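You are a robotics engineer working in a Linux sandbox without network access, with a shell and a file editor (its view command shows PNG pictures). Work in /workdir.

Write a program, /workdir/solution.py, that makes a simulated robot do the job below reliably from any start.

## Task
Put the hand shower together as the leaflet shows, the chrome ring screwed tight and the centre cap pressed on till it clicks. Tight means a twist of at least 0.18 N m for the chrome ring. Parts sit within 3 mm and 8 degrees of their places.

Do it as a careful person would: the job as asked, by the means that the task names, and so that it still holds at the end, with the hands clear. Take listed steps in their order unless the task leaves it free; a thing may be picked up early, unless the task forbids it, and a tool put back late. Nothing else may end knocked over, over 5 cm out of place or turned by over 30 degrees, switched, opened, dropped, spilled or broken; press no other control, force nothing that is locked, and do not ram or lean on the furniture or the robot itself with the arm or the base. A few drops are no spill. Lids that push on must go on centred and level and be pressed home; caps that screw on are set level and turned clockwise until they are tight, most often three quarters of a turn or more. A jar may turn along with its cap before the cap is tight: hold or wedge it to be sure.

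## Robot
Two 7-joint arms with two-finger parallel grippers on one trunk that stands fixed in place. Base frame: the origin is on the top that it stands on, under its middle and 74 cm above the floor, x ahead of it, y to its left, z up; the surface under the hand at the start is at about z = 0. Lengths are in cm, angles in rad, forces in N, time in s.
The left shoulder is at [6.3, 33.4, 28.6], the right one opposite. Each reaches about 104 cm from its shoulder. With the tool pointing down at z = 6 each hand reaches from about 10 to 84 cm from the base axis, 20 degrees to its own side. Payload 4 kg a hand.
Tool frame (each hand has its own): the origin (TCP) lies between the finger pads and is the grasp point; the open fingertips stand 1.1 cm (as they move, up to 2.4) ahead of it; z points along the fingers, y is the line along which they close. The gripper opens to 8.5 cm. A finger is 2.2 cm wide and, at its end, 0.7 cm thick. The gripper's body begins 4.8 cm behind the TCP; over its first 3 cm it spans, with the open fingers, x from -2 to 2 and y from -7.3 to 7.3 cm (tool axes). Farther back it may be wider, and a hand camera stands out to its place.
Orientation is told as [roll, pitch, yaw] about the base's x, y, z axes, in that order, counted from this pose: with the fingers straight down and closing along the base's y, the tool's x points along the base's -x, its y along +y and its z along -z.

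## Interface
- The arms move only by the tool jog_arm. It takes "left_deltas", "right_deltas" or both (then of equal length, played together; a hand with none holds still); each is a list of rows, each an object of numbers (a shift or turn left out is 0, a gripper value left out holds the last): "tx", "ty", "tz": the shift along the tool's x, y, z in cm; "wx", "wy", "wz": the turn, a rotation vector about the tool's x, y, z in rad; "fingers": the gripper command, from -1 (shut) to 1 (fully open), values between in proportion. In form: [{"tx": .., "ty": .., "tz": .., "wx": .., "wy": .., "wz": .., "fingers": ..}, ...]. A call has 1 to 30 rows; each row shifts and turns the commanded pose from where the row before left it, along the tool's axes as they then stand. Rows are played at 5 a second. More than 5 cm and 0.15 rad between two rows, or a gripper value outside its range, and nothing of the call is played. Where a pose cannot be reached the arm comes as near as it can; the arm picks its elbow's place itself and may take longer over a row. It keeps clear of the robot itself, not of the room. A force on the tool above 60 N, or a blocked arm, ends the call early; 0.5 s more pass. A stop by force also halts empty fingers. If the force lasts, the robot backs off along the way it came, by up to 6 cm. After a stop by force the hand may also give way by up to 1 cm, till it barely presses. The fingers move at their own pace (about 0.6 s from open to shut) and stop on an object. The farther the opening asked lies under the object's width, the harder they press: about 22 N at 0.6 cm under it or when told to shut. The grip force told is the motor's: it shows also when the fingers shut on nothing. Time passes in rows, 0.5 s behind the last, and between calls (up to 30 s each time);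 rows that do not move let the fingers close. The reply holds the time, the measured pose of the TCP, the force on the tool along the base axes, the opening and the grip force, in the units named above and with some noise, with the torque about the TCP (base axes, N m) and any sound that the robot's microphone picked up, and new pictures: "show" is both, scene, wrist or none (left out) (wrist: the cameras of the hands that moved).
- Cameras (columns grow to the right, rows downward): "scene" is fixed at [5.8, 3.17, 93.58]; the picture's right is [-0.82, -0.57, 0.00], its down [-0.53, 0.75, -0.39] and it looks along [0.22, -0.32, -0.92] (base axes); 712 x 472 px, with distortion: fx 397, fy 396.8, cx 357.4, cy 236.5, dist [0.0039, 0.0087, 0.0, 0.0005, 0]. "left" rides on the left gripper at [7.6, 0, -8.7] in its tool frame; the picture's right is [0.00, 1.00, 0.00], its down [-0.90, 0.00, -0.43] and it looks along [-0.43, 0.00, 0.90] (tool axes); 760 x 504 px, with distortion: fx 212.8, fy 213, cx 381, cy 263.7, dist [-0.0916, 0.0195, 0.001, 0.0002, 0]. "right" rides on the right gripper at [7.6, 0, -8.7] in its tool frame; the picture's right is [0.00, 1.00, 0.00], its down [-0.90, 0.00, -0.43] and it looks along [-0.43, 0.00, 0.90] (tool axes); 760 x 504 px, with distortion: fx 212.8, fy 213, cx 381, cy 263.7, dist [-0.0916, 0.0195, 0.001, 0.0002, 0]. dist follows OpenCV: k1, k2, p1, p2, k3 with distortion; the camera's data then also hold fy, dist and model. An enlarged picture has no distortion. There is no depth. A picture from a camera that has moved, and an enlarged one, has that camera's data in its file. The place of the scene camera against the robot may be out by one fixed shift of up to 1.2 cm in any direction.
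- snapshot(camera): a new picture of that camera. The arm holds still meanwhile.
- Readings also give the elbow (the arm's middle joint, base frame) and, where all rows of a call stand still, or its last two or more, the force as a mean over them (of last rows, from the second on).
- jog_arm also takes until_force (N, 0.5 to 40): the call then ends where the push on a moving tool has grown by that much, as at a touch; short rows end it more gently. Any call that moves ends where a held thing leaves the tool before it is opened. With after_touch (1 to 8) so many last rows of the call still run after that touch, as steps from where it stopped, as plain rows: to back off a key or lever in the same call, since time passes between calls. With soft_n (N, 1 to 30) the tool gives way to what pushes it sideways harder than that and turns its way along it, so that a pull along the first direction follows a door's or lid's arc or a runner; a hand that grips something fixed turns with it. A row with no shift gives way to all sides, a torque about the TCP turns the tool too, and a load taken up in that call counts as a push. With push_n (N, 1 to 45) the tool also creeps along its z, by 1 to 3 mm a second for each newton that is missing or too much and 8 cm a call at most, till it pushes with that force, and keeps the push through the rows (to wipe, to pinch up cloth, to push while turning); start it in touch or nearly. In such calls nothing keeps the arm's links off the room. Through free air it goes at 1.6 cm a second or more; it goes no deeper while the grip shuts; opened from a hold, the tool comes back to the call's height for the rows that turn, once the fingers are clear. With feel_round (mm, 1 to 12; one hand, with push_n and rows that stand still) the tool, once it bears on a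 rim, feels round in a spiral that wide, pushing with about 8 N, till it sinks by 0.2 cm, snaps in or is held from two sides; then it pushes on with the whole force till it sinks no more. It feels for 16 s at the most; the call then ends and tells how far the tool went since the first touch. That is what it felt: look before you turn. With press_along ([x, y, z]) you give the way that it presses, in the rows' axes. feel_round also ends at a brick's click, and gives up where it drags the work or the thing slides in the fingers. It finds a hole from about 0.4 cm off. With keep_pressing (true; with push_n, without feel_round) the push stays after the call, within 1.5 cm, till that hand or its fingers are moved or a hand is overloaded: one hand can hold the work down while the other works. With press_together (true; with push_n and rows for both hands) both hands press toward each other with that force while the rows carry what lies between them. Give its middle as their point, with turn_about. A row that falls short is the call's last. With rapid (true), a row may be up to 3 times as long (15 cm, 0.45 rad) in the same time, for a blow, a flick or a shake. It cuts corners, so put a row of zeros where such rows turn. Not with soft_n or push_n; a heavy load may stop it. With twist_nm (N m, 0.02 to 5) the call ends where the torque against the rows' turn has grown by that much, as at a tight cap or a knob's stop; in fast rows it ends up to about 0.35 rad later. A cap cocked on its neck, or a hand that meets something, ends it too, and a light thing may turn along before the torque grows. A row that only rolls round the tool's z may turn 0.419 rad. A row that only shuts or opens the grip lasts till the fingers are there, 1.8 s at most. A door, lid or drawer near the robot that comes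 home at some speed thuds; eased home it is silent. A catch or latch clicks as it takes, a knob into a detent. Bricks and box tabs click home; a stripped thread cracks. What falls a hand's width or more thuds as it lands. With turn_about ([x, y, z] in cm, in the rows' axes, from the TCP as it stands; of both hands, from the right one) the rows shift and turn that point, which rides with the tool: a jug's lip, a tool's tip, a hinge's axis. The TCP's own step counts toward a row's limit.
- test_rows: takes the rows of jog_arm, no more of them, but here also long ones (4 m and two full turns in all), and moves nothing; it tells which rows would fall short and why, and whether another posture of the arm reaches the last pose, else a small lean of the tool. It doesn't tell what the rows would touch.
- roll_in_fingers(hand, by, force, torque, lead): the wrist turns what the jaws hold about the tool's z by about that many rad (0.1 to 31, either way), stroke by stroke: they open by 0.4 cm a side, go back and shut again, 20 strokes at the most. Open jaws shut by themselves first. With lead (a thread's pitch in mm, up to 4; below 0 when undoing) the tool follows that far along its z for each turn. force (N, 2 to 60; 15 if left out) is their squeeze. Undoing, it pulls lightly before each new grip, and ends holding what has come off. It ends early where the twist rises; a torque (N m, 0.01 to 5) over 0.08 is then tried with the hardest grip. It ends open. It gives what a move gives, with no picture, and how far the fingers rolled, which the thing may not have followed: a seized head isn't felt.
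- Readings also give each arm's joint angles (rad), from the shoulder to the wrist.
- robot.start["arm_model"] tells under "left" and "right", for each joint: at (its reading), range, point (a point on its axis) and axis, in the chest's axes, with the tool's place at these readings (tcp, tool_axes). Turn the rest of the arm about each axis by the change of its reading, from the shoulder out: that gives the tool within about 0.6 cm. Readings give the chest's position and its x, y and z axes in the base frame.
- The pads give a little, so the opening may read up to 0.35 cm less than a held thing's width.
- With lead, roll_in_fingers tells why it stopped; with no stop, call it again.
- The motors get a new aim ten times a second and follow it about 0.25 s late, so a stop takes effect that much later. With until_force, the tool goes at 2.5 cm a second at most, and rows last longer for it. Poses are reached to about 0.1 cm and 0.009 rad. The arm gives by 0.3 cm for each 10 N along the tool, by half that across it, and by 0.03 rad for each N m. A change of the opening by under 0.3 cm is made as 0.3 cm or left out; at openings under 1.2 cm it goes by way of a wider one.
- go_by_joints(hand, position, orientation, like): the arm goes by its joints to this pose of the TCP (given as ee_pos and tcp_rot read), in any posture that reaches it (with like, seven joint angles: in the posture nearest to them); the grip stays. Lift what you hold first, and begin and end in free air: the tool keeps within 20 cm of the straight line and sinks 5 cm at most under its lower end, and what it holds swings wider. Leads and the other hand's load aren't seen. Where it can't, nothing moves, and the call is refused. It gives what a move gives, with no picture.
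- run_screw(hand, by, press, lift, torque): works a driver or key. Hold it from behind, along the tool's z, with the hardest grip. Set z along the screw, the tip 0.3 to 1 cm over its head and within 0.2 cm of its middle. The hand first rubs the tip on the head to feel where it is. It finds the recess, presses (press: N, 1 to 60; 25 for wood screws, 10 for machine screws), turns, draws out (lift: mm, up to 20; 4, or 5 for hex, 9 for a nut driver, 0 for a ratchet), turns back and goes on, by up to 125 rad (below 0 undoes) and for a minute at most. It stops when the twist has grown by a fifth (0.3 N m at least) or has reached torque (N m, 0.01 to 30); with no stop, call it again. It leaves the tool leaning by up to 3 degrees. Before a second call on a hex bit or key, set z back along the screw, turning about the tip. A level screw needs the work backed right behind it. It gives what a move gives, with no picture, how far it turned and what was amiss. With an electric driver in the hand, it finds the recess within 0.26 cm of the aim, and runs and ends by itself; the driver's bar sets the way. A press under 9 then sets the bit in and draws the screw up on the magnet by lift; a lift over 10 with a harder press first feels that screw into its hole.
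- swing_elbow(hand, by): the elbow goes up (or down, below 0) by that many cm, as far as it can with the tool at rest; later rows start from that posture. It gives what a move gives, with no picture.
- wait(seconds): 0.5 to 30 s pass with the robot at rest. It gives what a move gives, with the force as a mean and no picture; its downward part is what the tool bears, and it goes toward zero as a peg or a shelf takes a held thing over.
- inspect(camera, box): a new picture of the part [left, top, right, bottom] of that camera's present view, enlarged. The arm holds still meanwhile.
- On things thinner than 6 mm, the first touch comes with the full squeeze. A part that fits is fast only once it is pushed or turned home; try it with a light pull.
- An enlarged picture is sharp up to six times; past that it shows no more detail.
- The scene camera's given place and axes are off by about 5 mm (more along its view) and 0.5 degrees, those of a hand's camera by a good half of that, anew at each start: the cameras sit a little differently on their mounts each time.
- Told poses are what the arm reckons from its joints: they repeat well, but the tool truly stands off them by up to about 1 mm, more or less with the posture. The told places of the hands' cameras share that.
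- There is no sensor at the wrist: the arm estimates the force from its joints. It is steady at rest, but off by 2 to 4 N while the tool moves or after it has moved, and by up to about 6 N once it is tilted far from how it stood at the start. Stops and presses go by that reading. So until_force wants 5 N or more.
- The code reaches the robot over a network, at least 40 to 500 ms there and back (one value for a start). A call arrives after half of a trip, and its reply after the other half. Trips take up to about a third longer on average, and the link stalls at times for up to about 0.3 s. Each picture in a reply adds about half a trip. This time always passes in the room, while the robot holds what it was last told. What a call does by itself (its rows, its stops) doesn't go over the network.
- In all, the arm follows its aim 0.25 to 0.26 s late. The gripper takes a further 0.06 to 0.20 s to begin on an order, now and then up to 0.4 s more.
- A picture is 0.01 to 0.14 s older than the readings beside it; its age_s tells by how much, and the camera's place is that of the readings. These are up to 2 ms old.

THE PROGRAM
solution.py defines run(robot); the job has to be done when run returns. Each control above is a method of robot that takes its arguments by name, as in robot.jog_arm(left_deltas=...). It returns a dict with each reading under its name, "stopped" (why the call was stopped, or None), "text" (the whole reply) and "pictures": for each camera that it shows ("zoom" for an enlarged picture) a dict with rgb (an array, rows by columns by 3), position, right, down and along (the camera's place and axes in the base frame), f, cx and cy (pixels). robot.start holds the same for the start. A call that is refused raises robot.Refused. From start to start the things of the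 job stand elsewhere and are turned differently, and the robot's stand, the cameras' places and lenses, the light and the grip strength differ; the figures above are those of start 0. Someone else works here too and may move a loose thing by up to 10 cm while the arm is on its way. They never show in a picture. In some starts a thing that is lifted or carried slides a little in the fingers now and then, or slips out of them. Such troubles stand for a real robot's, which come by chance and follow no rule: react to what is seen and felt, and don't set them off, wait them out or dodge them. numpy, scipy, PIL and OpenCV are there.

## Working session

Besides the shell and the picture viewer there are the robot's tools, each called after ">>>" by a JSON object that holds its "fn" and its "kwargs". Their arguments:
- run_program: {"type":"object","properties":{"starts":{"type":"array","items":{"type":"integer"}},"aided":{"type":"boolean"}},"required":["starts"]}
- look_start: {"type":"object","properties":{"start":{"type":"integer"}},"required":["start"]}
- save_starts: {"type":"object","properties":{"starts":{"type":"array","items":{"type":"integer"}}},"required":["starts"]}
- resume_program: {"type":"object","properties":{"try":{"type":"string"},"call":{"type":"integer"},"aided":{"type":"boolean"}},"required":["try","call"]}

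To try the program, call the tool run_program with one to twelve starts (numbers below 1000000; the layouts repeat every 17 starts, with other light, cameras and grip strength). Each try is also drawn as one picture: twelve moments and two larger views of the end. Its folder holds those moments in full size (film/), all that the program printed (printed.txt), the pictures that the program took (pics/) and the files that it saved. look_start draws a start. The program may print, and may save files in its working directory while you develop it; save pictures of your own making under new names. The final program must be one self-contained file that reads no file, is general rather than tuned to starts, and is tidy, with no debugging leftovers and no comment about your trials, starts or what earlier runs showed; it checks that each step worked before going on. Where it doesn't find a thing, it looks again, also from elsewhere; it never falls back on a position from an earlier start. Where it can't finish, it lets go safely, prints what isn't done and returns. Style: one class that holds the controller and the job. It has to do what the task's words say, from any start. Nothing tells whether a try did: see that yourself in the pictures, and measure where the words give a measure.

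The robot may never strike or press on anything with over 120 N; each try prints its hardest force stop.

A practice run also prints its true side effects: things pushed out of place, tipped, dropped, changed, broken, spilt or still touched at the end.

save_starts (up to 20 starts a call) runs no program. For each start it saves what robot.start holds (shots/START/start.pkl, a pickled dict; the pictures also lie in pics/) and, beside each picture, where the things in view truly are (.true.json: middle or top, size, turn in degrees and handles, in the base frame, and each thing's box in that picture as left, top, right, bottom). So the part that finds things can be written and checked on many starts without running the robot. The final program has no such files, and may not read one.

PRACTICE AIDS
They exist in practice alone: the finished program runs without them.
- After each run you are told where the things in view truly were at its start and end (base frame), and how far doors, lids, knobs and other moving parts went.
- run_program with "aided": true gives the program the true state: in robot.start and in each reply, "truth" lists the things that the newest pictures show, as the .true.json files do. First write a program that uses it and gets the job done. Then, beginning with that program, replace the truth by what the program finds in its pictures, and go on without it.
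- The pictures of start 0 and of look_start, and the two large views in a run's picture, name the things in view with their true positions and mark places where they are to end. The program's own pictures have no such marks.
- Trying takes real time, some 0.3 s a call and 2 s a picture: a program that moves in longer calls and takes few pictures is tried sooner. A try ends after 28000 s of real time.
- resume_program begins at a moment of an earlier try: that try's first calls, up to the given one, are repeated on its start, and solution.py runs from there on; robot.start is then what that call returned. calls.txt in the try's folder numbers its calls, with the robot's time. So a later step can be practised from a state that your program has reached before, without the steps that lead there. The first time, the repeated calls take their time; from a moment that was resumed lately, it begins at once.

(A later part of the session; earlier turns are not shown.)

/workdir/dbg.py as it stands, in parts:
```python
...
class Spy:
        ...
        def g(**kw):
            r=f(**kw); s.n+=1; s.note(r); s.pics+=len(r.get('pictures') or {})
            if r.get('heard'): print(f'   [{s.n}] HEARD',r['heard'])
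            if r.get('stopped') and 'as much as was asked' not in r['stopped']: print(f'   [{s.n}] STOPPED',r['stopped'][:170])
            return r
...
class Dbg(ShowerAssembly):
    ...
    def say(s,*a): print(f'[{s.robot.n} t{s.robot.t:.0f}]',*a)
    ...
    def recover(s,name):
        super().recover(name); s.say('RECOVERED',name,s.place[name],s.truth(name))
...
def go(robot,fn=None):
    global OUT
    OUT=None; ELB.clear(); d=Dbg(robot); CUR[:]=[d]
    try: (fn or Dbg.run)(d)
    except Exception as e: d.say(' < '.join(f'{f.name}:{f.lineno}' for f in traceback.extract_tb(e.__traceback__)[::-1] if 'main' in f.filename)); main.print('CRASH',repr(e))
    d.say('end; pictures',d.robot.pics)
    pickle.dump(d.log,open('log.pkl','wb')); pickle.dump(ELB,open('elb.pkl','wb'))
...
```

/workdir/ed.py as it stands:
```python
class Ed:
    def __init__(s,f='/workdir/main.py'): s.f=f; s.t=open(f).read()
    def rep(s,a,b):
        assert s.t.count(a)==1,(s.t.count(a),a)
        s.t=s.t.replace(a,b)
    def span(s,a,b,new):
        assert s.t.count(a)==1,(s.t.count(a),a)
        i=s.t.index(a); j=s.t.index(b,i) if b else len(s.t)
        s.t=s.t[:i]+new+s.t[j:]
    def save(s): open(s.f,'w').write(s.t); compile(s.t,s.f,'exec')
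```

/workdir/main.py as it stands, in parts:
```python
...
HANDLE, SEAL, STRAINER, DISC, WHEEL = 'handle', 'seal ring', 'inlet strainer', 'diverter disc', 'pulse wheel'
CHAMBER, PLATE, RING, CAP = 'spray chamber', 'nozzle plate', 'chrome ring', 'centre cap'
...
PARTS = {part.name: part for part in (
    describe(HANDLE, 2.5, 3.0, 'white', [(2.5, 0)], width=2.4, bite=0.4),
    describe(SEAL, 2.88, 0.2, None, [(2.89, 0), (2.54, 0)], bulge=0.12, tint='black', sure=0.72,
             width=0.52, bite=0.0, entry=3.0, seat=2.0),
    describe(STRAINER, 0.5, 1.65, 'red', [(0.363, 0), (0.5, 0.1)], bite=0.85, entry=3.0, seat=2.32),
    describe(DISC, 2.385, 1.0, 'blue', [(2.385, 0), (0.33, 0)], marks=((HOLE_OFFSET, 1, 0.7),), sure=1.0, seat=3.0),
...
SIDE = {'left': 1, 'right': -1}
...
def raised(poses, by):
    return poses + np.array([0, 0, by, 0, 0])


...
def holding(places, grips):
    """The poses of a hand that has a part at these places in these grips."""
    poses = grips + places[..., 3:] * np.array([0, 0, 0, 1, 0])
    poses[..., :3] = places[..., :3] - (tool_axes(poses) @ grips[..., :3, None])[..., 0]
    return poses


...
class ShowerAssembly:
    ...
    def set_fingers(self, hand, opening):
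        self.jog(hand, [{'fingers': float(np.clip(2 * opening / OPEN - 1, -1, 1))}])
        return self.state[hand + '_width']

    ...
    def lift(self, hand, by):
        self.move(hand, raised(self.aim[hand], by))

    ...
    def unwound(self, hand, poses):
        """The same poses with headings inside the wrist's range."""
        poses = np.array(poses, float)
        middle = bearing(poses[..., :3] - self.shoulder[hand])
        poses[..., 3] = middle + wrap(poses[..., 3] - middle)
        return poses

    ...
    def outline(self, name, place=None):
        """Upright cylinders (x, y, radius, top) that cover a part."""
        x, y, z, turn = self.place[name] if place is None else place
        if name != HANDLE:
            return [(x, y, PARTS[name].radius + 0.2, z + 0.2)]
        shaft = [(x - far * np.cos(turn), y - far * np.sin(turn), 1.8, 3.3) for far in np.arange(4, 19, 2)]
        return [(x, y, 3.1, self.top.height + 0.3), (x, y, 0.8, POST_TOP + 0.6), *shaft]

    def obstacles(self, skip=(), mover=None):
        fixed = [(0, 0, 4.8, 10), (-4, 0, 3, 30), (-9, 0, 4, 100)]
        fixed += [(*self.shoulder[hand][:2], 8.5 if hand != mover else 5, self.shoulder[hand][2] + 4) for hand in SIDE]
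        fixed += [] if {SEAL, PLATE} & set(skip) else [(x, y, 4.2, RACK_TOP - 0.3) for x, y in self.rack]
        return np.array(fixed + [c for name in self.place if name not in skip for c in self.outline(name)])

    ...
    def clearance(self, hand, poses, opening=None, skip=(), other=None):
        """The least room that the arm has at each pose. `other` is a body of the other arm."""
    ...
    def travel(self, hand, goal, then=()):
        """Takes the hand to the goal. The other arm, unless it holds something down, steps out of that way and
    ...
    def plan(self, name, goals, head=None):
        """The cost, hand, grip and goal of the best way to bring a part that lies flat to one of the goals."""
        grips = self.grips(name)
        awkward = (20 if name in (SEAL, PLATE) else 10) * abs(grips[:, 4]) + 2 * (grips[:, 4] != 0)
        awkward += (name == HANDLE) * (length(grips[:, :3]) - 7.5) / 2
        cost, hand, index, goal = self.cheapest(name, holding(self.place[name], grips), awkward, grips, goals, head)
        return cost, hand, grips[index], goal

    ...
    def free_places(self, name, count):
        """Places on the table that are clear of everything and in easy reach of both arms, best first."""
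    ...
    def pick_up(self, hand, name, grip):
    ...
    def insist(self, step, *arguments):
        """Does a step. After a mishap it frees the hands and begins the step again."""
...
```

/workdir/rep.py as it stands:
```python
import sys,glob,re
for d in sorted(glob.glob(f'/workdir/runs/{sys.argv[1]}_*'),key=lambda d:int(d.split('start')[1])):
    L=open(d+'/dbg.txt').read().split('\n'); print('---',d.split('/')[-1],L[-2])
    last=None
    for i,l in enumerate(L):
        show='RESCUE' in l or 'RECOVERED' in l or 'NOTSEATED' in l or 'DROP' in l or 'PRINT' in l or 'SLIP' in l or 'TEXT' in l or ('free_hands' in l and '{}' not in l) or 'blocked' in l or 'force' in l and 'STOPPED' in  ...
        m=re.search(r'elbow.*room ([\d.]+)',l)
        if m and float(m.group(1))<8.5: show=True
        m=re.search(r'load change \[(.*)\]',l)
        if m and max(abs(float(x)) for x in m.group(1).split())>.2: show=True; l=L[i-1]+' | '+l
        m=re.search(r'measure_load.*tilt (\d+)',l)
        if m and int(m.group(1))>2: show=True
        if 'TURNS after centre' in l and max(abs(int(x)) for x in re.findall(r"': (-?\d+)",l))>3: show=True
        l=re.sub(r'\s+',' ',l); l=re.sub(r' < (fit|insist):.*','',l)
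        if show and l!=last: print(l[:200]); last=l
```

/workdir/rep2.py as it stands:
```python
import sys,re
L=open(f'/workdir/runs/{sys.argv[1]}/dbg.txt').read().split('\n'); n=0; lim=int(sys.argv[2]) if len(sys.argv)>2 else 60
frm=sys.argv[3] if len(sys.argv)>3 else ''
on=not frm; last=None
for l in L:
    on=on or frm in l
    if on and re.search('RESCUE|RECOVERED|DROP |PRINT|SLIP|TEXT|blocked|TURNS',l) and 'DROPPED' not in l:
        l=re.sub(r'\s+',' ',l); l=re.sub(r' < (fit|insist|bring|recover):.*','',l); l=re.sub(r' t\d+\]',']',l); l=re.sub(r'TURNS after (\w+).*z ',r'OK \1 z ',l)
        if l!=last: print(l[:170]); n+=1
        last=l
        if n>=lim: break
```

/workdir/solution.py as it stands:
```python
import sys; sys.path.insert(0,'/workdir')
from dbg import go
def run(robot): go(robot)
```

```bash
cd /workdir && python rep.py 044; for s in 100 102 104 107; do echo; grep -h "TURNS\|measure_load \(pulse\|nozzle\|diverter\|spray\)\|sight pulse" runs/044_start$s/dbg.txt | sed 's/  */ /g' | cut -c1-190 | grep -v "after seal\|after inlet"; done
```

```text
--- 044_start100 [501 t703] end; pictures 104
PRINT Mishap: the nozzle plate is no longer where it was seen. sight:1106 < take:1125 < pick_up:1142 < bring:1401
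[295 t395] seat nozzle plate False NOTSEATED true [27.0, 11.0, 1.4] tilt 0 foot 1.1
[305 t408] RECOVERED nozzle plate [26.95 11.12 1.55 0. ] true [27.0, 11.0, 1.4] tilt 0 foot 1.1
[499 t701] TURNS after centre cap handle -80.0 {'disc': -3, 'wheel': 5, 'chamber': 1, 'plate': 0} z 6.5 tilt 0
--- 044_start102 [466 t719] end; pictures 112
[109 t145] SLIP handle [ 21.16 -19.07 5.36 -0.88 0. ] since grip 1.4 s
PRINT Mishap: the handle slipped out of the fingers. check_load:1157 < follow:214 < glide:222 < move:236 < lift:267 < pick_up:1149 < shift:1374 < arrange_handle:1387
PRINT Mishap: the spray chamber is no longer under the fingers. take:1131 < pick_up:1142 < bring:1401
[259 t385] seat spray chamber False NOTSEATED true [42.6, -25.7, 0.7] tilt 0 foot 0.0
[272 t406] RECOVERED spray chamber [ 42.59 -25.79 1.3 -0.7 ] true [42.6, -25.7, 0.7] tilt 0 foot 0.0
--- 044_start104 [583 t1152] end; pictures 135
[110 t191] measure_load seal ring [0.59] [57.1 6.55 7.49 0.17] moved 0.63 err [ 0.1 -0.05 -0.51 0. ] tilt 6
PRINT Mishap: the seal ring has shifted in the fingers. measure_load:1263 < put_on:1274 < bring:1402
[110 t191] free_hands {'seal ring': ([57.0, 6.6, 7.6], 6, 175.0)}
[120 t211] seat seal ring False NOTSEATED true [47.5, -4.4, 0.2] tilt 0 foot 0.0
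[129 t229] seat seal ring False NOTSEATED true [47.5, -4.4, 0.2] tilt 0 foot 0.0
[149 t274] RECOVERED seal ring [47.63 -4.42 0.2 0. ] true [47.5, -4.4, 0.2] tilt 0 foot 0.0
[260 t485] measure_load pulse wheel [0.82] [57.76 7.05 8.1 -6.14] moved 0.03 err [ 0.06 -0.05 -0.1 -0. ] tilt 0 | [260 t485] load change [-0.21 -0.01 0.03 -0.01 0. ]
[306 t600] seat spray chamber False NOTSEATED true [58.3, 7.0, 4.7] tilt 0 foot 4.0
PRINT Mishap: the spray chamber is not on its seat. fit:1409
[314 t611] seat spray chamber False NOTSEATED true [58.3, 7.0, 4.7] tilt 0 foot 4.0
PRINT Mishap: the handle has been moved. recover:1201 < bring:1392
[331 t641] seat spray chamber False NOTSEATED true [58.3, 7.0, 4.7] tilt 0 foot 4.0
[342 t661] RESCUE spray chamber [58.43 7. 4.65] tilt 1 true [58.3, 7.0, 4.7] tilt 0 foot 4.0 cost 7 right [ 6.32 -0.5 0. ] w 4.8 end -0.02 [48. -4.]
[366 t713] RECOVERED spray chamber [47.82 -4.13 1.3 -0.42] true [47.8, -4.1, 0.7] tilt 0 foot 0.0
PRINT Mishap: the chrome ring is no longer under the fingers. take:1131 < pick_up:1142 < bring:1401
[438 t858] seat chrome ring False NOTSEATED true [25.0, -7.7, 1.8] tilt 0 foot 0.0
[452 t884] RECOVERED chrome ring [25.07 -7.68 3.7 0. ] true [25.0, -7.7, 1.8] tilt 0 foot 0.0
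[469 t922] measure_load chrome ring [0.74] [58.42 7.2 10.84 -6.27] moved 0.13 err [ 0.12 0.1 -0.06 0. ] tilt 0 | [469 t922] load change [-0.23 -0.02 0.01 0. 0. ]
--- 044_start107 [419 t544] end; pictures 86

[194 t248] measure_load diverter disc [0.95, 0.84] [49.28 18.02 8.26 1.76] moved 0.06 err [ 0.08 0.02 -0.04 0.57] tilt 0
[212 t288] TURNS after diverter disc handle -78.0 {'disc': -2} z 3.5 tilt 0
[217 t296] sight pulse wheel [0.88] [29.14 -7.88 0.9 -0.16] moved 0.28 err [ 0.04 0.02 -0. 0. ] tilt 0
[232 t312] measure_load pulse wheel [0.71] [49.28 18.27 8.08 -5.36] moved 0.05 err [-0.02 0.07 -0.02 -2. ] tilt 0
[245 t330] TURNS after pulse wheel handle -78.0 {'disc': -3, 'wheel': 0} z 4.5 tilt 0
[261 t348] measure_load spray chamber [0.78] [49.04 18.38 8.52 -1.4 ] moved 0.17 err [-0.06 0.08 -0.08 0. ] tilt 1
[276 t368] TURNS after spray chamber handle -78.0 {'disc': -2, 'wheel': 0, 'chamber': -2} z 4.7 tilt 0
[322 t434] measure_load nozzle plate [0.9] [49.04 18.28 7.68 -1.4 ] moved 0.14 err [-0.06 0.08 -0.02 0. ] tilt 0
[337 t452] TURNS after nozzle plate handle -78.0 {'disc': -3, 'wheel': -1, 'chamber': -2, 'plate': -2} z 5.6 tilt 0
[369 t496] TURNS after chrome ring handle -79.0 {'disc': -3, 'wheel': 5, 'chamber': 1, 'plate': 0} z 4.6 tilt 0
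[499 t701] TURNS after centre cap handle -80.0 {'disc': -3, 'wheel': 5, 'chamber': 1, 'plate': 0} z 6.5 tilt 0

[201 t288] measure_load diverter disc [0.95, 0.95] [ 32.01 -15.96 8.28 -0.43] moved 0.01 err [ 0.01 -0.06 -0.02 -0.4 ] tilt 1
[218 t326] TURNS after diverter disc handle 145.0 {'disc': 3} z 3.5 tilt 0
[221 t330] sight pulse wheel [0.87] [27.75 5.04 0.9 0.24] moved 0.70 err [-0.05 0.04 -0. 0. ] tilt 0
[232 t344] measure_load pulse wheel [0.85] [ 31.91 -16.15 8.24 -6.06] moved 0.00 err [ 0.01 0.05 -0.06 0. ] tilt 0
[242 t358] TURNS after pulse wheel handle 145.0 {'disc': 3, 'wheel': 3} z 4.5 tilt 0
[287 t432] measure_load spray chamber [0.86] [ 31.97 -16.3 8.54 -6.84] moved 0.06 err [0.07 0. 0.04 0. ] tilt 0
[300 t449] TURNS after spray chamber handle 145.0 {'disc': 3, 'wheel': 3, 'chamber': 2} z 4.7 tilt 0
[317 t470] measure_load nozzle plate [0.89] [ 31.88 -16.2 7.67 -6.84] moved 0.18 err [-0.02 0. -0.03 -0. ] tilt 0
[332 t489] TURNS after nozzle plate handle 144.0 {'disc': 4, 'wheel': 3, 'chamber': 3, 'plate': 4} z 5.6 tilt 0
[359 t530] TURNS after chrome ring handle 145.0 {'disc': 2, 'wheel': 3, 'chamber': -2, 'plate': 0} z 4.6 tilt 0
[464 t716] TURNS after centre cap handle 144.0 {'disc': 2, 'wheel': 3, 'chamber': -2, 'plate': 0} z 6.5 tilt 0

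[227 t412] measure_load diverter disc [0.97, 0.89] [57.86 7.22 8.3 -7.69] moved 0.17 err [ 0.16 0.02 -0.1 -0.65] tilt 0
[242 t453] TURNS after diverter disc handle 99.0 {'disc': 0} z 3.5 tilt 0
[247 t464] sight pulse wheel [0.83] [58.69 -8.38 0.9 0.31] moved 0.16 err [ 0.09 0.02 -0. 0. ] tilt 0
[260 t485] measure_load pulse wheel [0.82] [57.76 7.05 8.1 -6.14] moved 0.03 err [ 0.06 -0.05 -0.1 -0. ] tilt 0
[274 t526] TURNS after pulse wheel handle 99.0 {'disc': 0, 'wheel': -2} z 4.5 tilt 0
[291 t553] measure_load spray chamber [0.92] [57.66 6.93 8.63 -4.59] moved 0.03 err [ 0.06 0.03 -0.07 -1. ] tilt 0
[379 t738] measure_load spray chamber [0.89] [58.4 7.01 8.65 -1.29] moved 0.02 err [ 0. -0.09 -0.05 0. ] tilt 0
[392 t764] TURNS after spray chamber handle 105.0 {'disc': 1, 'wheel': -1, 'chamber': 1} z 4.7 tilt 0
[408 t791] measure_load nozzle plate [0.88] [58.51 6.83 7.73 -1.29] moved 0.01 err [ 0.01 -0.07 -0.07 0. ] tilt 0
[424 t834] TURNS after nozzle plate handle 104.0 {'disc': 2, 'wheel': 0, 'chamber': 2, 'plate': 2} z 5.6 tilt 0
[483 t947] TURNS after chrome ring handle 105.0 {'disc': 3, 'wheel': -3, 'chamber': -1, 'plate': 0} z 4.6 tilt 0
[581 t1148] TURNS after centre cap handle 102.0 {'disc': 3, 'wheel': -2, 'chamber': -1, 'plate': 1} z 6.5 tilt 0

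[155 t186] measure_load diverter disc [0.95, 0.97] [ 37.16 -10.67 8.33 -3.26] moved 0.07 err [-0.04 0.03 -0.07 0.45] tilt 0
[170 t205] TURNS after diverter disc handle -6.0 {'disc': -1} z 3.5 tilt 0
[173 t209] sight pulse wheel [0.87] [40.54 12.15 0.9 0.3 ] moved 0.45 err [ 0.04 0.05 -0. 0. ] tilt 0
[185 t222] measure_load pulse wheel [0.72] [ 37.29 -10.67 8.17 -0.16] moved 0.06 err [-0.01 0.03 -0.03 -2. ] tilt 0
[200 t239] TURNS after pulse wheel handle -6.0 {'disc': 2, 'wheel': 0} z 4.5 tilt 0
[215 t258] measure_load spray chamber [0.89] [ 37.21 -10.55 8.51 -3.26] moved 0.06 err [ 0.01 -0.05 0.01 0. ] tilt 0
[226 t272] TURNS after spray chamber handle -7.0 {'disc': 3, 'wheel': 1, 'chamber': 0} z 4.7 tilt 0
[240 t288] measure_load nozzle plate [0.9] [ 37.19 -10.53 7.71 -0.12] moved 0.05 err [-0.01 -0.03 -0.09 0. ] tilt 0
[251 t304] TURNS after nozzle plate handle -6.0 {'disc': 2, 'wheel': 0, 'chamber': -1, 'plate': -1} z 5.6 tilt 0
[282 t345] TURNS after chrome ring handle -7.0 {'disc': -3, 'wheel': -3, 'chamber': -1, 'plate': 2} z 4.6 tilt 0
[417 t542] TURNS after centre cap handle -7.0 {'disc': -2, 'wheel': -2, 'chamber': 0, 'plate': 3} z 6.5 tilt 0
```

```bash
cd /workdir && grep -n "" runs/043_start100/calls.txt | sed -n '195,250p' | cut -c1-150; ls runs/043_start100/pics | grep png | tr '\n' ' '; cat mont.py
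```

```text
195:195 251.1 s jog_arm
196:196 253.1 s jog_arm
197:197 254.1 s jog_arm
198:198 255.1 s jog_arm
199:199 256.1 s jog_arm
200:200 259.2 s jog_arm
201:201 260.0 s jog_arm
202:202 260.1 s inspect
203:203 261.4 s jog_arm
204:204 261.6 s inspect
205:205 264.8 s jog_arm
206:206 266.6 s go_by_joints
207:207 268.4 s jog_arm
208:208 269.4 s jog_arm
209:209 269.5 s inspect
210:210 271.2 s jog_arm
211:211 271.3 s inspect
212:212 273.2 s jog_arm
213:213 274.2 s jog_arm
214:214 275.2 s jog_arm
215:215 276.2 s jog_arm
216:216 279.1 s jog_arm
217:217 280.5 s jog_arm
218:218 280.6 s inspect
219:219 282.3 s jog_arm
220:220 282.4 s inspect
221:221 283.6 s jog_arm
222:222 284.4 s jog_arm
223:223 286.3 s jog_arm
224:224 288.9 s jog_arm
225:225 292.9 s jog_arm
226:226 294.0 s jog_arm
227:227 295.0 s jog_arm
228:228 296.0 s jog_arm
229:229 297.1 s jog_arm
230:230 297.2 s inspect
231:231 298.5 s jog_arm
232:232 298.6 s inspect
233:233 301.7 s jog_arm
234:234 302.9 s jog_arm
235:235 303.1 s inspect
236:236 304.8 s jog_arm
237:237 304.9 s inspect
238:238 307.0 s jog_arm
239:239 308.0 s jog_arm
240:240 309.0 s jog_arm
241:241 310.0 s jog_arm
242:242 313.1 s jog_arm
243:243 313.9 s jog_arm
244:244 314.0 s inspect
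245:245 315.7 s jog_arm
246:246 315.8 s inspect
247:247 316.9 s jog_arm
248:248 320.1 s jog_arm
249:249 322.8 s jog_arm
250:250 326.6 s jog_arm
000_left.png 000_right.png 000_scene.png 007_zoom.png 008_zoom.png 009_zoom.png 010_zoom.png 011_zoom.png 013_zoom.png 014_zoom.png 015_zoom.png 016_zoom.png 017_zoom.png 018_zoom.png 019_zoom.png 020_zoom.png 021_zoom.png 025_zoom.png 027_zoom.png 028_zoom.png 029_zoom.png 030_zoom.png 031_zoom.png 032_zoom.png 033_zoom.png 034_zoom.png 038_zoom.png 039_zoom.png 040_zoom.png 044_zoom.png 046_zoom.png 049_zoom.png 058_zoom.png 060_zoom.png 062_zoom.png 066_zoom.png 075_zoom.png 077_zoom.png 092_zoom.png 094_zoom.png 096_zoom.png 103_zoom.png 105_zoom.png 107_zoom.png 112_zoom.png 118_zoom.png 120_zoom.png 129_zoom.png 131_zoom.png 140_zoom.png 142_zoom.png 152_zoom.png 178_zoom.png 180_zoom.png 190_zoom.png 192_zoom.png 205_zoom.png 209_zoom.png 211_zoom.png 222_zoom.png 224_zoom.png 234_zoom.png 236_zoom.png 242_zoom.png 244_zoom.png 252_zoom.png 254_zoom.png 265_zoom.png 267_zoom.png 270_zoom.png 272_zoom.png 280_zoom.png 282_zoom.png 292_zoom.png 294_zoom.png 302_zoom.png 304_zoom.png 316_zoom.png 318_zoom.png 328_zoom.png 330_zoom.png 337_zoom.png 339_zoom.png 347_zoom.png 349_zoom.png 362_zoom.png 364_zoom.png 367_zoom.png 368_zoom.png 370_zoom.png 382_zoom.png 430_zoom.png 432_zoom.png 451_zoom.png 454_zoom.png 466_zoom.png 468_zoom.png 479_zoom.png 481_zoom.png import cv2,numpy as np,sys,glob,os
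def mont(files,out,cols=2,w=712,gamma=1.0):
    ims=[]
    for x in files:
        im=cv2.imread(x) if isinstance(x,str) else x
        h=int(w*2/3)
        s=min(w/im.shape[1],h/im.shape[0])
        im=cv2.resize(im,None,fx=s,fy=s,interpolation=cv2.INTER_AREA if s<1 else cv2.INTER_CUBIC)
        c=np.zeros((h,w,3),np.uint8); c[:min(h,im.shape[0]),:min(w,im.shape[1])]=im[:h,:w]
        if gamma!=1: c=(255*(c/255.)**gamma).astype(np.uint8)
        if isinstance(x,str): cv2.putText(c,os.path.basename(x)[:-4],(4,16),0,0.55,(0,255,255),1)
        ims.append(c)
    while len(ims)%cols: ims.append(ims[0]*0)
    cv2.imwrite(out,np.vstack([np.hstack(ims[i:i+cols]) for i in range(0,len(ims),cols)]))
if __name__=='__main__':
    cols=int(sys.argv[1]); w=int(sys.argv[2]); g=float(sys.argv[3])
    mont(sys.argv[4:],'/workdir/v/a.png',cols,w,g)
```

```bash
cd /workdir && for s in 100 102 107; do awk '/=== fit chrome/,/TURNS after chrome/' runs/044_start$s/dbg.txt | sed 's/  */ /g' | cut -c1-150 | grep -v "straighten\|parking"; echo; done
```

```text
[337 t452] === fit chrome ring
[337 t452] take left chrome ring [ 0. 0. -0.24 6.02 0. ]
[344 t465] sight chrome ring [0.91] [69.72 12.99 3.7 0. ] moved 0.23 err [0.02 0.09 0. 0. ] tilt 0
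[347 t470] lower to 3.56 got 3.62 [2.5, -0.1, 0.3] 
[352 t475] grasp width 5.81
[352 t475] took [-0.01 0. -0.24 6.02 0. ] 5.81 [69.72 12.99 3.46 -0.26 0. ] [2.0, -0.4, 0.4]
[356 t480] locate_head handle [0.85, 1.0] [49.23 18.43 5.75 1.74] moved 0.13 err [ 0.21 0.15 2.75 -2.12] tilt 0
[358 t482] measure_load chrome ring [0.71] [49.11 18.43 10.88 -6.37] moved 0.08 err [ 0.01 0.03 -0.02 0. ] tilt 0
[358 t482] load change [-0.08 0.09 0.03 0. 0. ]
[362 t490] lower to 5.94 got 6.22 [0.2, -0.1, 9.2] 
[369 t496] lies_flat chrome ring [0.87, 0.1] [49.39 18.54 6.55 1.74] moved 0.19 err [0.09 0.14 0.05 0. ] tilt 0
[369 t496] lies_flat chrome ring [0.9, 0.01] [49.33 18.56 6.55 1.74] moved 0.17 err [0.03 0.16 0.05 0. ] tilt 0
[369 t496] seat chrome ring True true [49.3, 18.4, 4.6] tilt 0 foot 2.8
[369 t496] TURNS after chrome ring handle -79.0 {'disc': -3, 'wheel': 5, 'chamber': 1, 'plate': 0} z 4.6 tilt 0

[332 t489] === fit chrome ring
[332 t489] take right chrome ring [ 0. 0. -0.24 0. 0. ]
[335 t493] sight chrome ring [0.98] [ 35.74 -36.35 3.7 0. ] moved 0.41 err [ 0.04 -0.05 0. 0. ] tilt 0
[338 t498] lower to 3.56 got 3.57 [-1.1, -0.3, 0.6] 
[342 t503] grasp width 5.79
[342 t503] took [ 0. 0. -0.23 0. 0. ] 5.79 [ 35.74 -36.35 3.46 -0. 0. ] [-1.4, 0.0, 0.2]
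[348 t515] locate_head handle [0.93, 0.99] [ 32.02 -16.35 5.75 5.72] moved 0.04 err [ 0.1 -0.02 2.75 3.69] tilt 0
[350 t517] measure_load chrome ring [0.79] [ 32. -16.33 11.01 -0.04] moved 0.08 err [-0.1 -0.03 -0.09 0. ] tilt 0
[350 t517] load change [-0.03 -0.05 0.01 0. 0. ]
[352 t524] lower to 5.93 got 6.42 [-2.2, 1.0, -0.4] TOUCH
[359 t530] lies_flat chrome ring [0.9, 0.16] [ 32.26 -16.42 6.55 5.72] moved 0.26 err [ 0.06 -0.02 0.05 0. ] tilt 0
[359 t530] lies_flat chrome ring [0.93, -0.03] [ 32.21 -16.42 6.55 5.72] moved 0.20 err [ 0.01 -0.02 0.05 0. ] tilt 0
[359 t530] seat chrome ring True true [32.2, -16.4, 4.6] tilt 0 foot 2.8
[359 t530] TURNS after chrome ring handle 145.0 {'disc': 2, 'wheel': 3, 'chamber': -2, 'plate': 0} z 4.6 tilt 0

[251 t304] === fit chrome ring
[251 t304] take left chrome ring [ 0. 0. -0.24 5.5 0. ]
[256 t310] sight chrome ring [0.94] [60.94 12.55 3.7 0. ] moved 0.67 err [0.14 0.15 0. 0. ] tilt 0
[259 t315] lower to 3.56 got 3.56 [0.6, -0.3, -0.6] 
[261 t317] grasp width 5.81
[261 t317] took [-0.01 0. -0.24 5.5 0. ] 5.81 [60.94 12.55 3.46 -0.79 0. ] [0.9, -0.8, -0.3]
[266 t325] locate_head handle [0.91, 1.0] [ 37.15 -10.43 5.75 3.02] moved 0.12 err [ 0.16 0.23 2.75 -1.25] tilt 0
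[268 t327] measure_load chrome ring [0.82] [ 37.19 -10.31 10.95 -6.41] moved 0.10 err [0.09 0.09 0.05 0. ] tilt 0
[268 t327] load change [-0.07 0. 0.02 0. 0. ]
[274 t336] lower to 5.92 got 6.54 [0.2, -1.0, -0.2] TOUCH
[275 t339] press 8 [ 37.21 -10.53 6.5 -0.91 0. ] [-1.4, 1.8, 6.9] [0.0, 0.05, -0.01] 5.81
[282 t345] lies_flat chrome ring [0.84, 0.16] [ 37.31 -10.44 6.55 3.02] moved 0.16 err [0.11 0.06 0.05 0. ] tilt 0
[282 t345] lies_flat chrome ring [0.93, 0.03] [ 37.28 -10.42 6.55 3.02] moved 0.13 err [0.08 0.08 0.05 0. ] tilt 0
[282 t345] seat chrome ring True true [37.2, -10.5, 4.6] tilt 0 foot 2.8
[282 t345] TURNS after chrome ring handle -7.0 {'disc': -3, 'wheel': -3, 'chamber': -1, 'plate': 2} z 4.6 tilt 0
```

```bash
cd /workdir && python mont.py 4 320 0.8 $(for n in 209 211 222 224 234 236 242 244 252 254 265 267; do echo runs/043_start100/pics/${n}_zoom.png; done)
```

```text
(no output)
```

View /workdir/v/a.png

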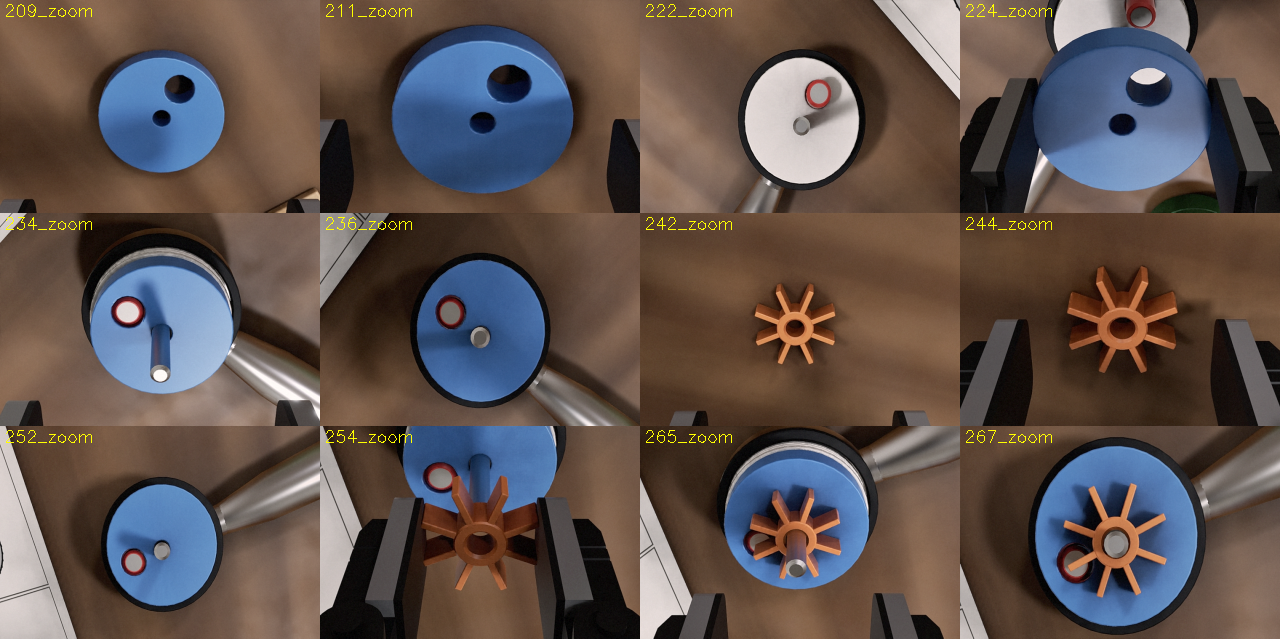

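```bash
cd /workdir && ls runs/043_start102/pics | grep png | tr '\n' ' ' | sed 's/_zoom.png//g'
```

```text
000_left.png 000_right.png 000_scene.png 002 003 004 005 006 007 008 010 011 012 013 014 015 016 017 018 019 022 023 024 025 026 027 028 029 030 033 036 037 039 043 045 047 051 053 056 061 065 069 077 079 081 088 090 092 099 101 103 116 117 120 140 143 154 156 165 177 179 186 188 198 210 212 224 226 240 242 245 248 254 256 267 269 278 280 289 291 302 304 307 309 319 321 324 326 328 331 360 362 364 366 388 390 392 395 411 413 415 418 436 438 440 444 467 469 472 474 476 480 487 489 495 497 508 510 513 516 526 528 539 542 548 549 551 565 616 618 629 631 639 641 
```

```bash
cd /workdir && python mont.py 6 215 0.8 $(for n in 319 321 324 326 328 331 360 362 364 366 388 390 392 395 411 413 415 418 436 438 440 444 467 469 472 474 476 480 487 489; do echo runs/043_start102/pics/${n}_zoom.png; done)
```

```text
(no output)
```

View /workdir/v/a.png

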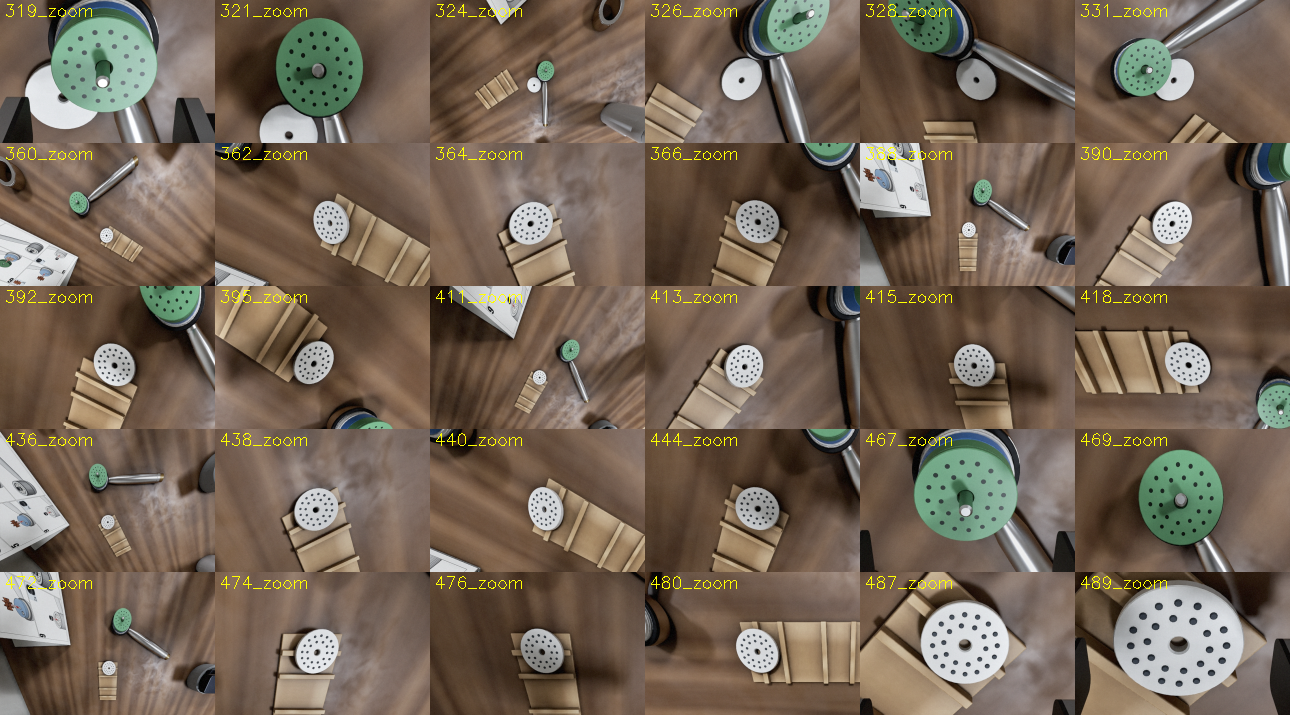

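```bash
cd /workdir && python - <<'E'
from ed import Ed
e=Ed()
e.rep("""        outlines, others = np.array([self.outline(name, place) for place in places]), self.obstacles((name,))
""","""        outlines = np.array([self.outline(name, place) for place in places])
        others = self.obstacles([HANDLE] if name == HANDLE else [])
""")
e.save()
E
cat > exp_small.py <<'E'
import sys; sys.path.insert(0,'/workdir')
from dbg import *
def drop(s,name,rng):
    part=PARTS[name]
    cost,hand,grip,goal=s.plan(name,s.free_places(name,8))
    s.pick_up(hand,name,grip)
    for k in range(200):
        xy=goal[:2]+rng.normal(size=2)*2; z=rng.uniform(2,4); g=grip.copy(); g[4]=rng.uniform(.9,1.3)
        pose=s.unwound(hand,holding(np.array([*xy,z+part.height,rng.uniform(0,7)]),g))
        if s.clearance(hand,np.array([pose,raised(pose,4)]),part.width+1).min()>0.3: break
    s.travel(hand,pose); s.held[hand]=None; s.set_fingers(hand,part.width+1.5); s.robot.wait(seconds=1); s.lift(hand,4)
    s.say('DROP ',name)
def exp(s):
    rng=np.random.default_rng(int(abs(s.state['left_ee_pos'][0]*1e4+s.state['right_ee_pos'][1]*1e6)))
    s.insist(s.survey)
    for h in SIDE: s.insist(s.calibrate,h)
    def one(name):
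        if name in s.place: drop(s,name,rng)
        s.recover(name)
    for k in range(4):
        for name in (STRAINER,CAP): s.insist(one,name)
def run(robot): go(robot,exp)
E
cp exp_small.py solution.py
```

```text
(no output)
```

>>> {"fn": "run_program", "kwargs": {"starts": [103,107], "aided": true}}

```text
start 103: the program ran to its end; ended at 916 s after 535 calls; force stops 1, the hardest at 85 N; side effects: none; picture: runs/045_start103/film.png
truly, at the start (base frame, cm): shower handle middle [44.1, -10.8, 3.4], turned -165.0 degrees; seal ring middle [46.0, 16.0, 1.3], turned -90.0 degrees; inlet strainer middle [55.3, 9.0, 0.8], turned -61.0 degrees; diverter disc middle [26.3, 23.2, 0.5], turned -17.0 degrees; pulse wheel middle [37.8, -1.3, 0.5], turned 162.0 degrees; spray chamber middle [27.7, -25.8, 0.7], turned 46.0 degrees; nozzle plate middle [45.5, 8.4, 1.4], turned -90.0 degrees; chrome ring middle [44.0, -34.0, 1.8], turned -101.0 degrees; centre cap middle [22.1, -7.9, 0.6], turned -167.0 degrees; leaflet middle [67.7, -13.7, 13.3], turned -90.0 degrees
truly, at the end (base frame, cm): shower handle middle [44.1, -10.8, 3.4], turned -165.0 degrees; seal ring middle [46.0, 16.0, 1.3], turned -90.0 degrees; inlet strainer middle [22.6, 7.9, 0.8], turned -25.0 degrees; diverter disc middle [26.3, 23.2, 0.5], turned -17.0 degrees; pulse wheel middle [37.8, -1.3, 0.5], turned 162.0 degrees; spray chamber middle [27.7, -25.8, 0.7], turned 46.0 degrees; nozzle plate middle [45.5, 8.4, 1.4], turned -90.0 degrees; chrome ring middle [44.0, -34.0, 1.8], turned -101.0 degrees; centre cap middle [31.8, 11.6, 0.6], turned -76.0 degrees; leaflet middle [67.7, -13.7, 13.3], turned -90.0 degrees

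start 107: the program ran to its end; ended at 956 s after 565 calls; force stops 0; side effects: none; picture: runs/045_start107/film.png
truly, at the start (base frame, cm): shower handle middle [45.1, -11.6, 3.4], turned -6.0 degrees; seal ring middle [14.0, 6.0, 1.3], turned 0.0 degrees; inlet strainer middle [49.5, 10.1, 0.8], turned 117.0 degrees; diverter disc middle [28.4, -2.7, 0.5], turned 125.0 degrees; pulse wheel middle [40.5, 12.1, 0.5], turned 152.0 degrees; spray chamber middle [58.6, -1.7, 0.7], turned -94.0 degrees; nozzle plate middle [22.3, 6.6, 1.4], turned 2.0 degrees; chrome ring middle [60.8, 12.4, 1.8], turned -104.0 degrees; centre cap middle [61.8, -13.4, 0.6], turned 56.0 degrees; leaflet middle [45.9, 28.9, 13.3], turned 4.0 degrees
truly, at the end (base frame, cm): shower handle middle [44.7, -11.8, 3.4], turned -4.0 degrees; seal ring middle [14.0, 6.0, 1.3], turned 0.0 degrees; diverter disc middle [28.4, -2.7, 0.5], turned 125.0 degrees; pulse wheel middle [40.7, 11.3, 0.5], turned -134.0 degrees; spray chamber middle [58.6, -1.7, 0.7], turned -94.0 degrees; nozzle plate middle [22.3, 6.6, 1.4], turned 2.0 degrees; chrome ring middle [62.6, 13.1, 1.8], turned -105.0 degrees; centre cap middle [56.9, 14.1, 0.8], turned -19.0 degrees; leaflet middle [45.9, 28.9, 13.3], turned 4.0 degrees
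CRASH RuntimeError('too many mishaps in one step')
```

```bash
cd /workdir; for s in 103 107; do python rep2.py 045_start$s 70 | sed 's/inlet //; s/centre //'; done
```

```text
[105] DROP strainer
[115] RESCUE strainer [27.71 12.12 0.61] tilt 90 true [27.7, 12.1, 0.5] tilt 90 foot -0.2 cost 1 right [2.68 3.05 0.75] w 1.0 end -0.70 [28. 4.]
[141] RECOVERED strainer [27.2 2.39 1.65 0. ] true [27.1, 2.3, 0.8] tilt 0 foot 0.0
[168] DROP cap
[178] RESCUE cap [31.86 -5.79 0.5 ] tilt 179 true [31.8, -5.8, 0.6] tilt 180 foot 0.0 cost 3 right [ 2.7 0.31 -0.6 ] w 1.6 end 1.20 [28. 12.]
[226] RESCUE cap [23.77 14.5 0.67] tilt 90 true [23.7, 14.4, 0.8] tilt 86 foot -0.1 cost 1 right [ 2.78 -0.14 -0.15] w 1.6 end 1.20 [28. 12.]
[253] RECOVERED cap [26.73 12.68 1.2 0. ] true [26.6, 12.6, 0.6] tilt 0 foot 0.0
[272] DROP strainer
[282] RESCUE strainer [33.71 7.48 0.51] tilt 90 true [33.6, 7.5, 0.5] tilt 90 foot -0.2 cost 1 right [2.6 2.44 0.75] w 1.0 end -0.70 [32. 4.]
[307] RECOVERED strainer [31.09 2.51 1.65 0. ] true [31.0, 2.5, 0.8] tilt 0 foot 0.0
[326] DROP cap
[344] RECOVERED cap [18.8 1.62 1.2 0. ] true [18.7, 1.6, 0.6] tilt 0 foot 0.0
[359] DROP strainer
[369] RESCUE strainer [29.69 9.68 0.54] tilt 90 true [29.6, 9.6, 0.5] tilt 90 foot -0.2 cost 1 right [2.61 2.56 0.75] w 1.0 end -0.70 [28. 4.]
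[396] RECOVERED strainer [27.11 2.39 1.65 0. ] true [27.0, 2.4, 0.8] tilt 180 foot 0.0
[417] DROP cap
[427] RECOVERED cap [32.26 12.98 1.2 0. ] true [32.1, 13.0, 0.6] tilt 0 foot 0.0
[448] DROP strainer
[465] RESCUE strainer [21.85 4.71 0.48] tilt 90 true [21.8, 4.7, 0.5] tilt 90 foot -0.1 cost 2 right [ 2.65 2.91 -0.15] w 1.0 end 1.20 [24. 8.]
[488] RECOVERED strainer [22.68 7.96 1.65 0. ] true [22.6, 7.9, 0.8] tilt 0 foot 0.0
PRINT Mishap: the right hand did not get where it was sent (stopped in row 12 (right hand): the force on the tool passed its limit at 85 N (the readings are from after th
[535] RECOVERED cap [31.89 11.56 1.2 0. ] true [31.8, 11.6, 0.6] tilt 0 foot 0.0
[101] DROP strainer
[111] RECOVERED strainer [48.5 -2.44 1.65 0. ] true [48.5, -2.5, 0.8] tilt 180 foot 0.0
[132] DROP cap
[145] RESCUE cap [38.9 -6.39 0.74] tilt 90 true [38.9, -6.4, 0.8] tilt 86 foot -0.4 cost 42 right [ 2.95 -0.23 -0.45] w 1.6 end 1.12 [48. 8.]
PRINT Mishap: the fingers missed the cap. grasp:1114 < rescue:1183
[172] RESCUE cap [38.89 -6.42 0.76] tilt 90 true [38.9, -6.4, 0.8] tilt 86 foot -0.4 cost 64 right [2.66 2.96 0.9 ] w 1.6 end -0.67 [40. 0.]
PRINT Mishap: the fingers missed the cap. grasp:1114 < rescue:1183
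[193] RESCUE cap [38.94 -6.36 0.7 ] tilt 90 true [38.9, -6.4, 0.8] tilt 86 foot -0.4 cost 38 right [ 2.91 -0.22 -0.45] w 1.6 end 1.12 [48. 8.]
PRINT Mishap: the fingers missed the cap. grasp:1114 < rescue:1183
[216] RESCUE cap [38.16 -6.65 0.78] tilt 90 true [38.1, -6.7, 0.8] tilt 86 foot -0.4 cost 47 right [ 2.89 0.22 -0.15] w 1.6 end 1.20 [48. 8.]
[271] RECOVERED cap [47.37 9.4 1.2 0. ] true [47.3, 9.3, 0.6] tilt 0 foot 0.0
[287] DROP strainer
[297] RECOVERED strainer [40.89 5.83 1.65 0. ] true [40.8, 5.7, 0.8] tilt 180 foot 0.0
[314] DROP cap
[342] RESCUE cap [41.29 9.99 0.74] tilt 90 true [41.3, 9.9, 0.8] tilt 86 foot -0.1 cost 24 right [2.81 0.11 0.75] w 1.6 end -0.70 [36. 0.]
PRINT Mishap: the fingers missed the cap. grasp:1114 < rescue:1183
[382] RESCUE cap [56.91 14.15 0.78] tilt 90 true [56.9, 14.1, 0.8] tilt 90 foot -0.2 cost 85 left [2.68 1.2 0.9 ] w 1.6 end -0.67 [48. 12.]
PRINT Mishap: the fingers missed the cap. grasp:1114 < rescue:1183
[403] RESCUE cap [56.98 14.29 0.8 ] tilt 90 true [56.9, 14.1, 0.8] tilt 90 foot -0.2 cost 46 left [2.7 0.98 0.9 ] w 1.8 end -0.67 [48. 12.]
PRINT Mishap: the fingers missed the cap. grasp:1114 < rescue:1183
[424] RESCUE cap [56.97 14.22 0.85] tilt 90 true [56.9, 14.1, 0.8] tilt 90 foot -0.2 cost 41 left [2.74 0.96 0.9 ] w 1.8 end -0.67 [48. 12.]
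PRINT Mishap: the fingers missed the cap. grasp:1114 < rescue:1183
[446] RESCUE cap [56.98 14.23 0.8 ] tilt 90 true [56.9, 14.1, 0.8] tilt 90 foot -0.2 cost 44 left [2.7 0.97 0.9 ] w 1.8 end -0.67 [48. 12.]
PRINT Mishap: the fingers missed the cap. grasp:1114 < rescue:1183
[468] RESCUE cap [56.97 14.22 0.8 ] tilt 90 true [56.9, 14.1, 0.8] tilt 90 foot -0.2 cost 43 left [2.69 0.97 0.9 ] w 1.8 end -0.67 [48. 12.]
PRINT Mishap: the fingers missed the cap. grasp:1114 < rescue:1183
[491] RESCUE cap [56.96 14.25 0.75] tilt 90 true [56.9, 14.1, 0.8] tilt 90 foot -0.2 cost 44 left [2.65 0.98 0.9 ] w 1.8 end -0.67 [48. 12.]
PRINT Mishap: the fingers missed the cap. grasp:1114 < rescue:1183
[513] RESCUE cap [57. 14.2 0.83] tilt 90 true [56.9, 14.1, 0.8] tilt 90 foot -0.2 cost 45 left [2.72 0.97 0.9 ] w 1.8 end -0.67 [48. 12.]
PRINT Mishap: the fingers missed the cap. grasp:1114 < rescue:1183
[537] RESCUE cap [56.95 14.22 0.82] tilt 90 true [56.9, 14.1, 0.8] tilt 90 foot -0.2 cost 42 left [2.72 0.97 0.9 ] w 1.8 end -0.67 [48. 12.]
PRINT Mishap: the fingers missed the cap. grasp:1114 < rescue:1183
[559] RESCUE cap [56.99 14.27 0.83] tilt 90 true [56.9, 14.1, 0.8] tilt 90 foot -0.2 cost 43 left [2.72 0.96 0.9 ] w 1.8 end -0.67 [48. 12.]
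PRINT Mishap: the fingers missed the cap. grasp:1114 < rescue:1183
PRINT CRASH RuntimeError('too many mishaps in one step') insist:1440
```

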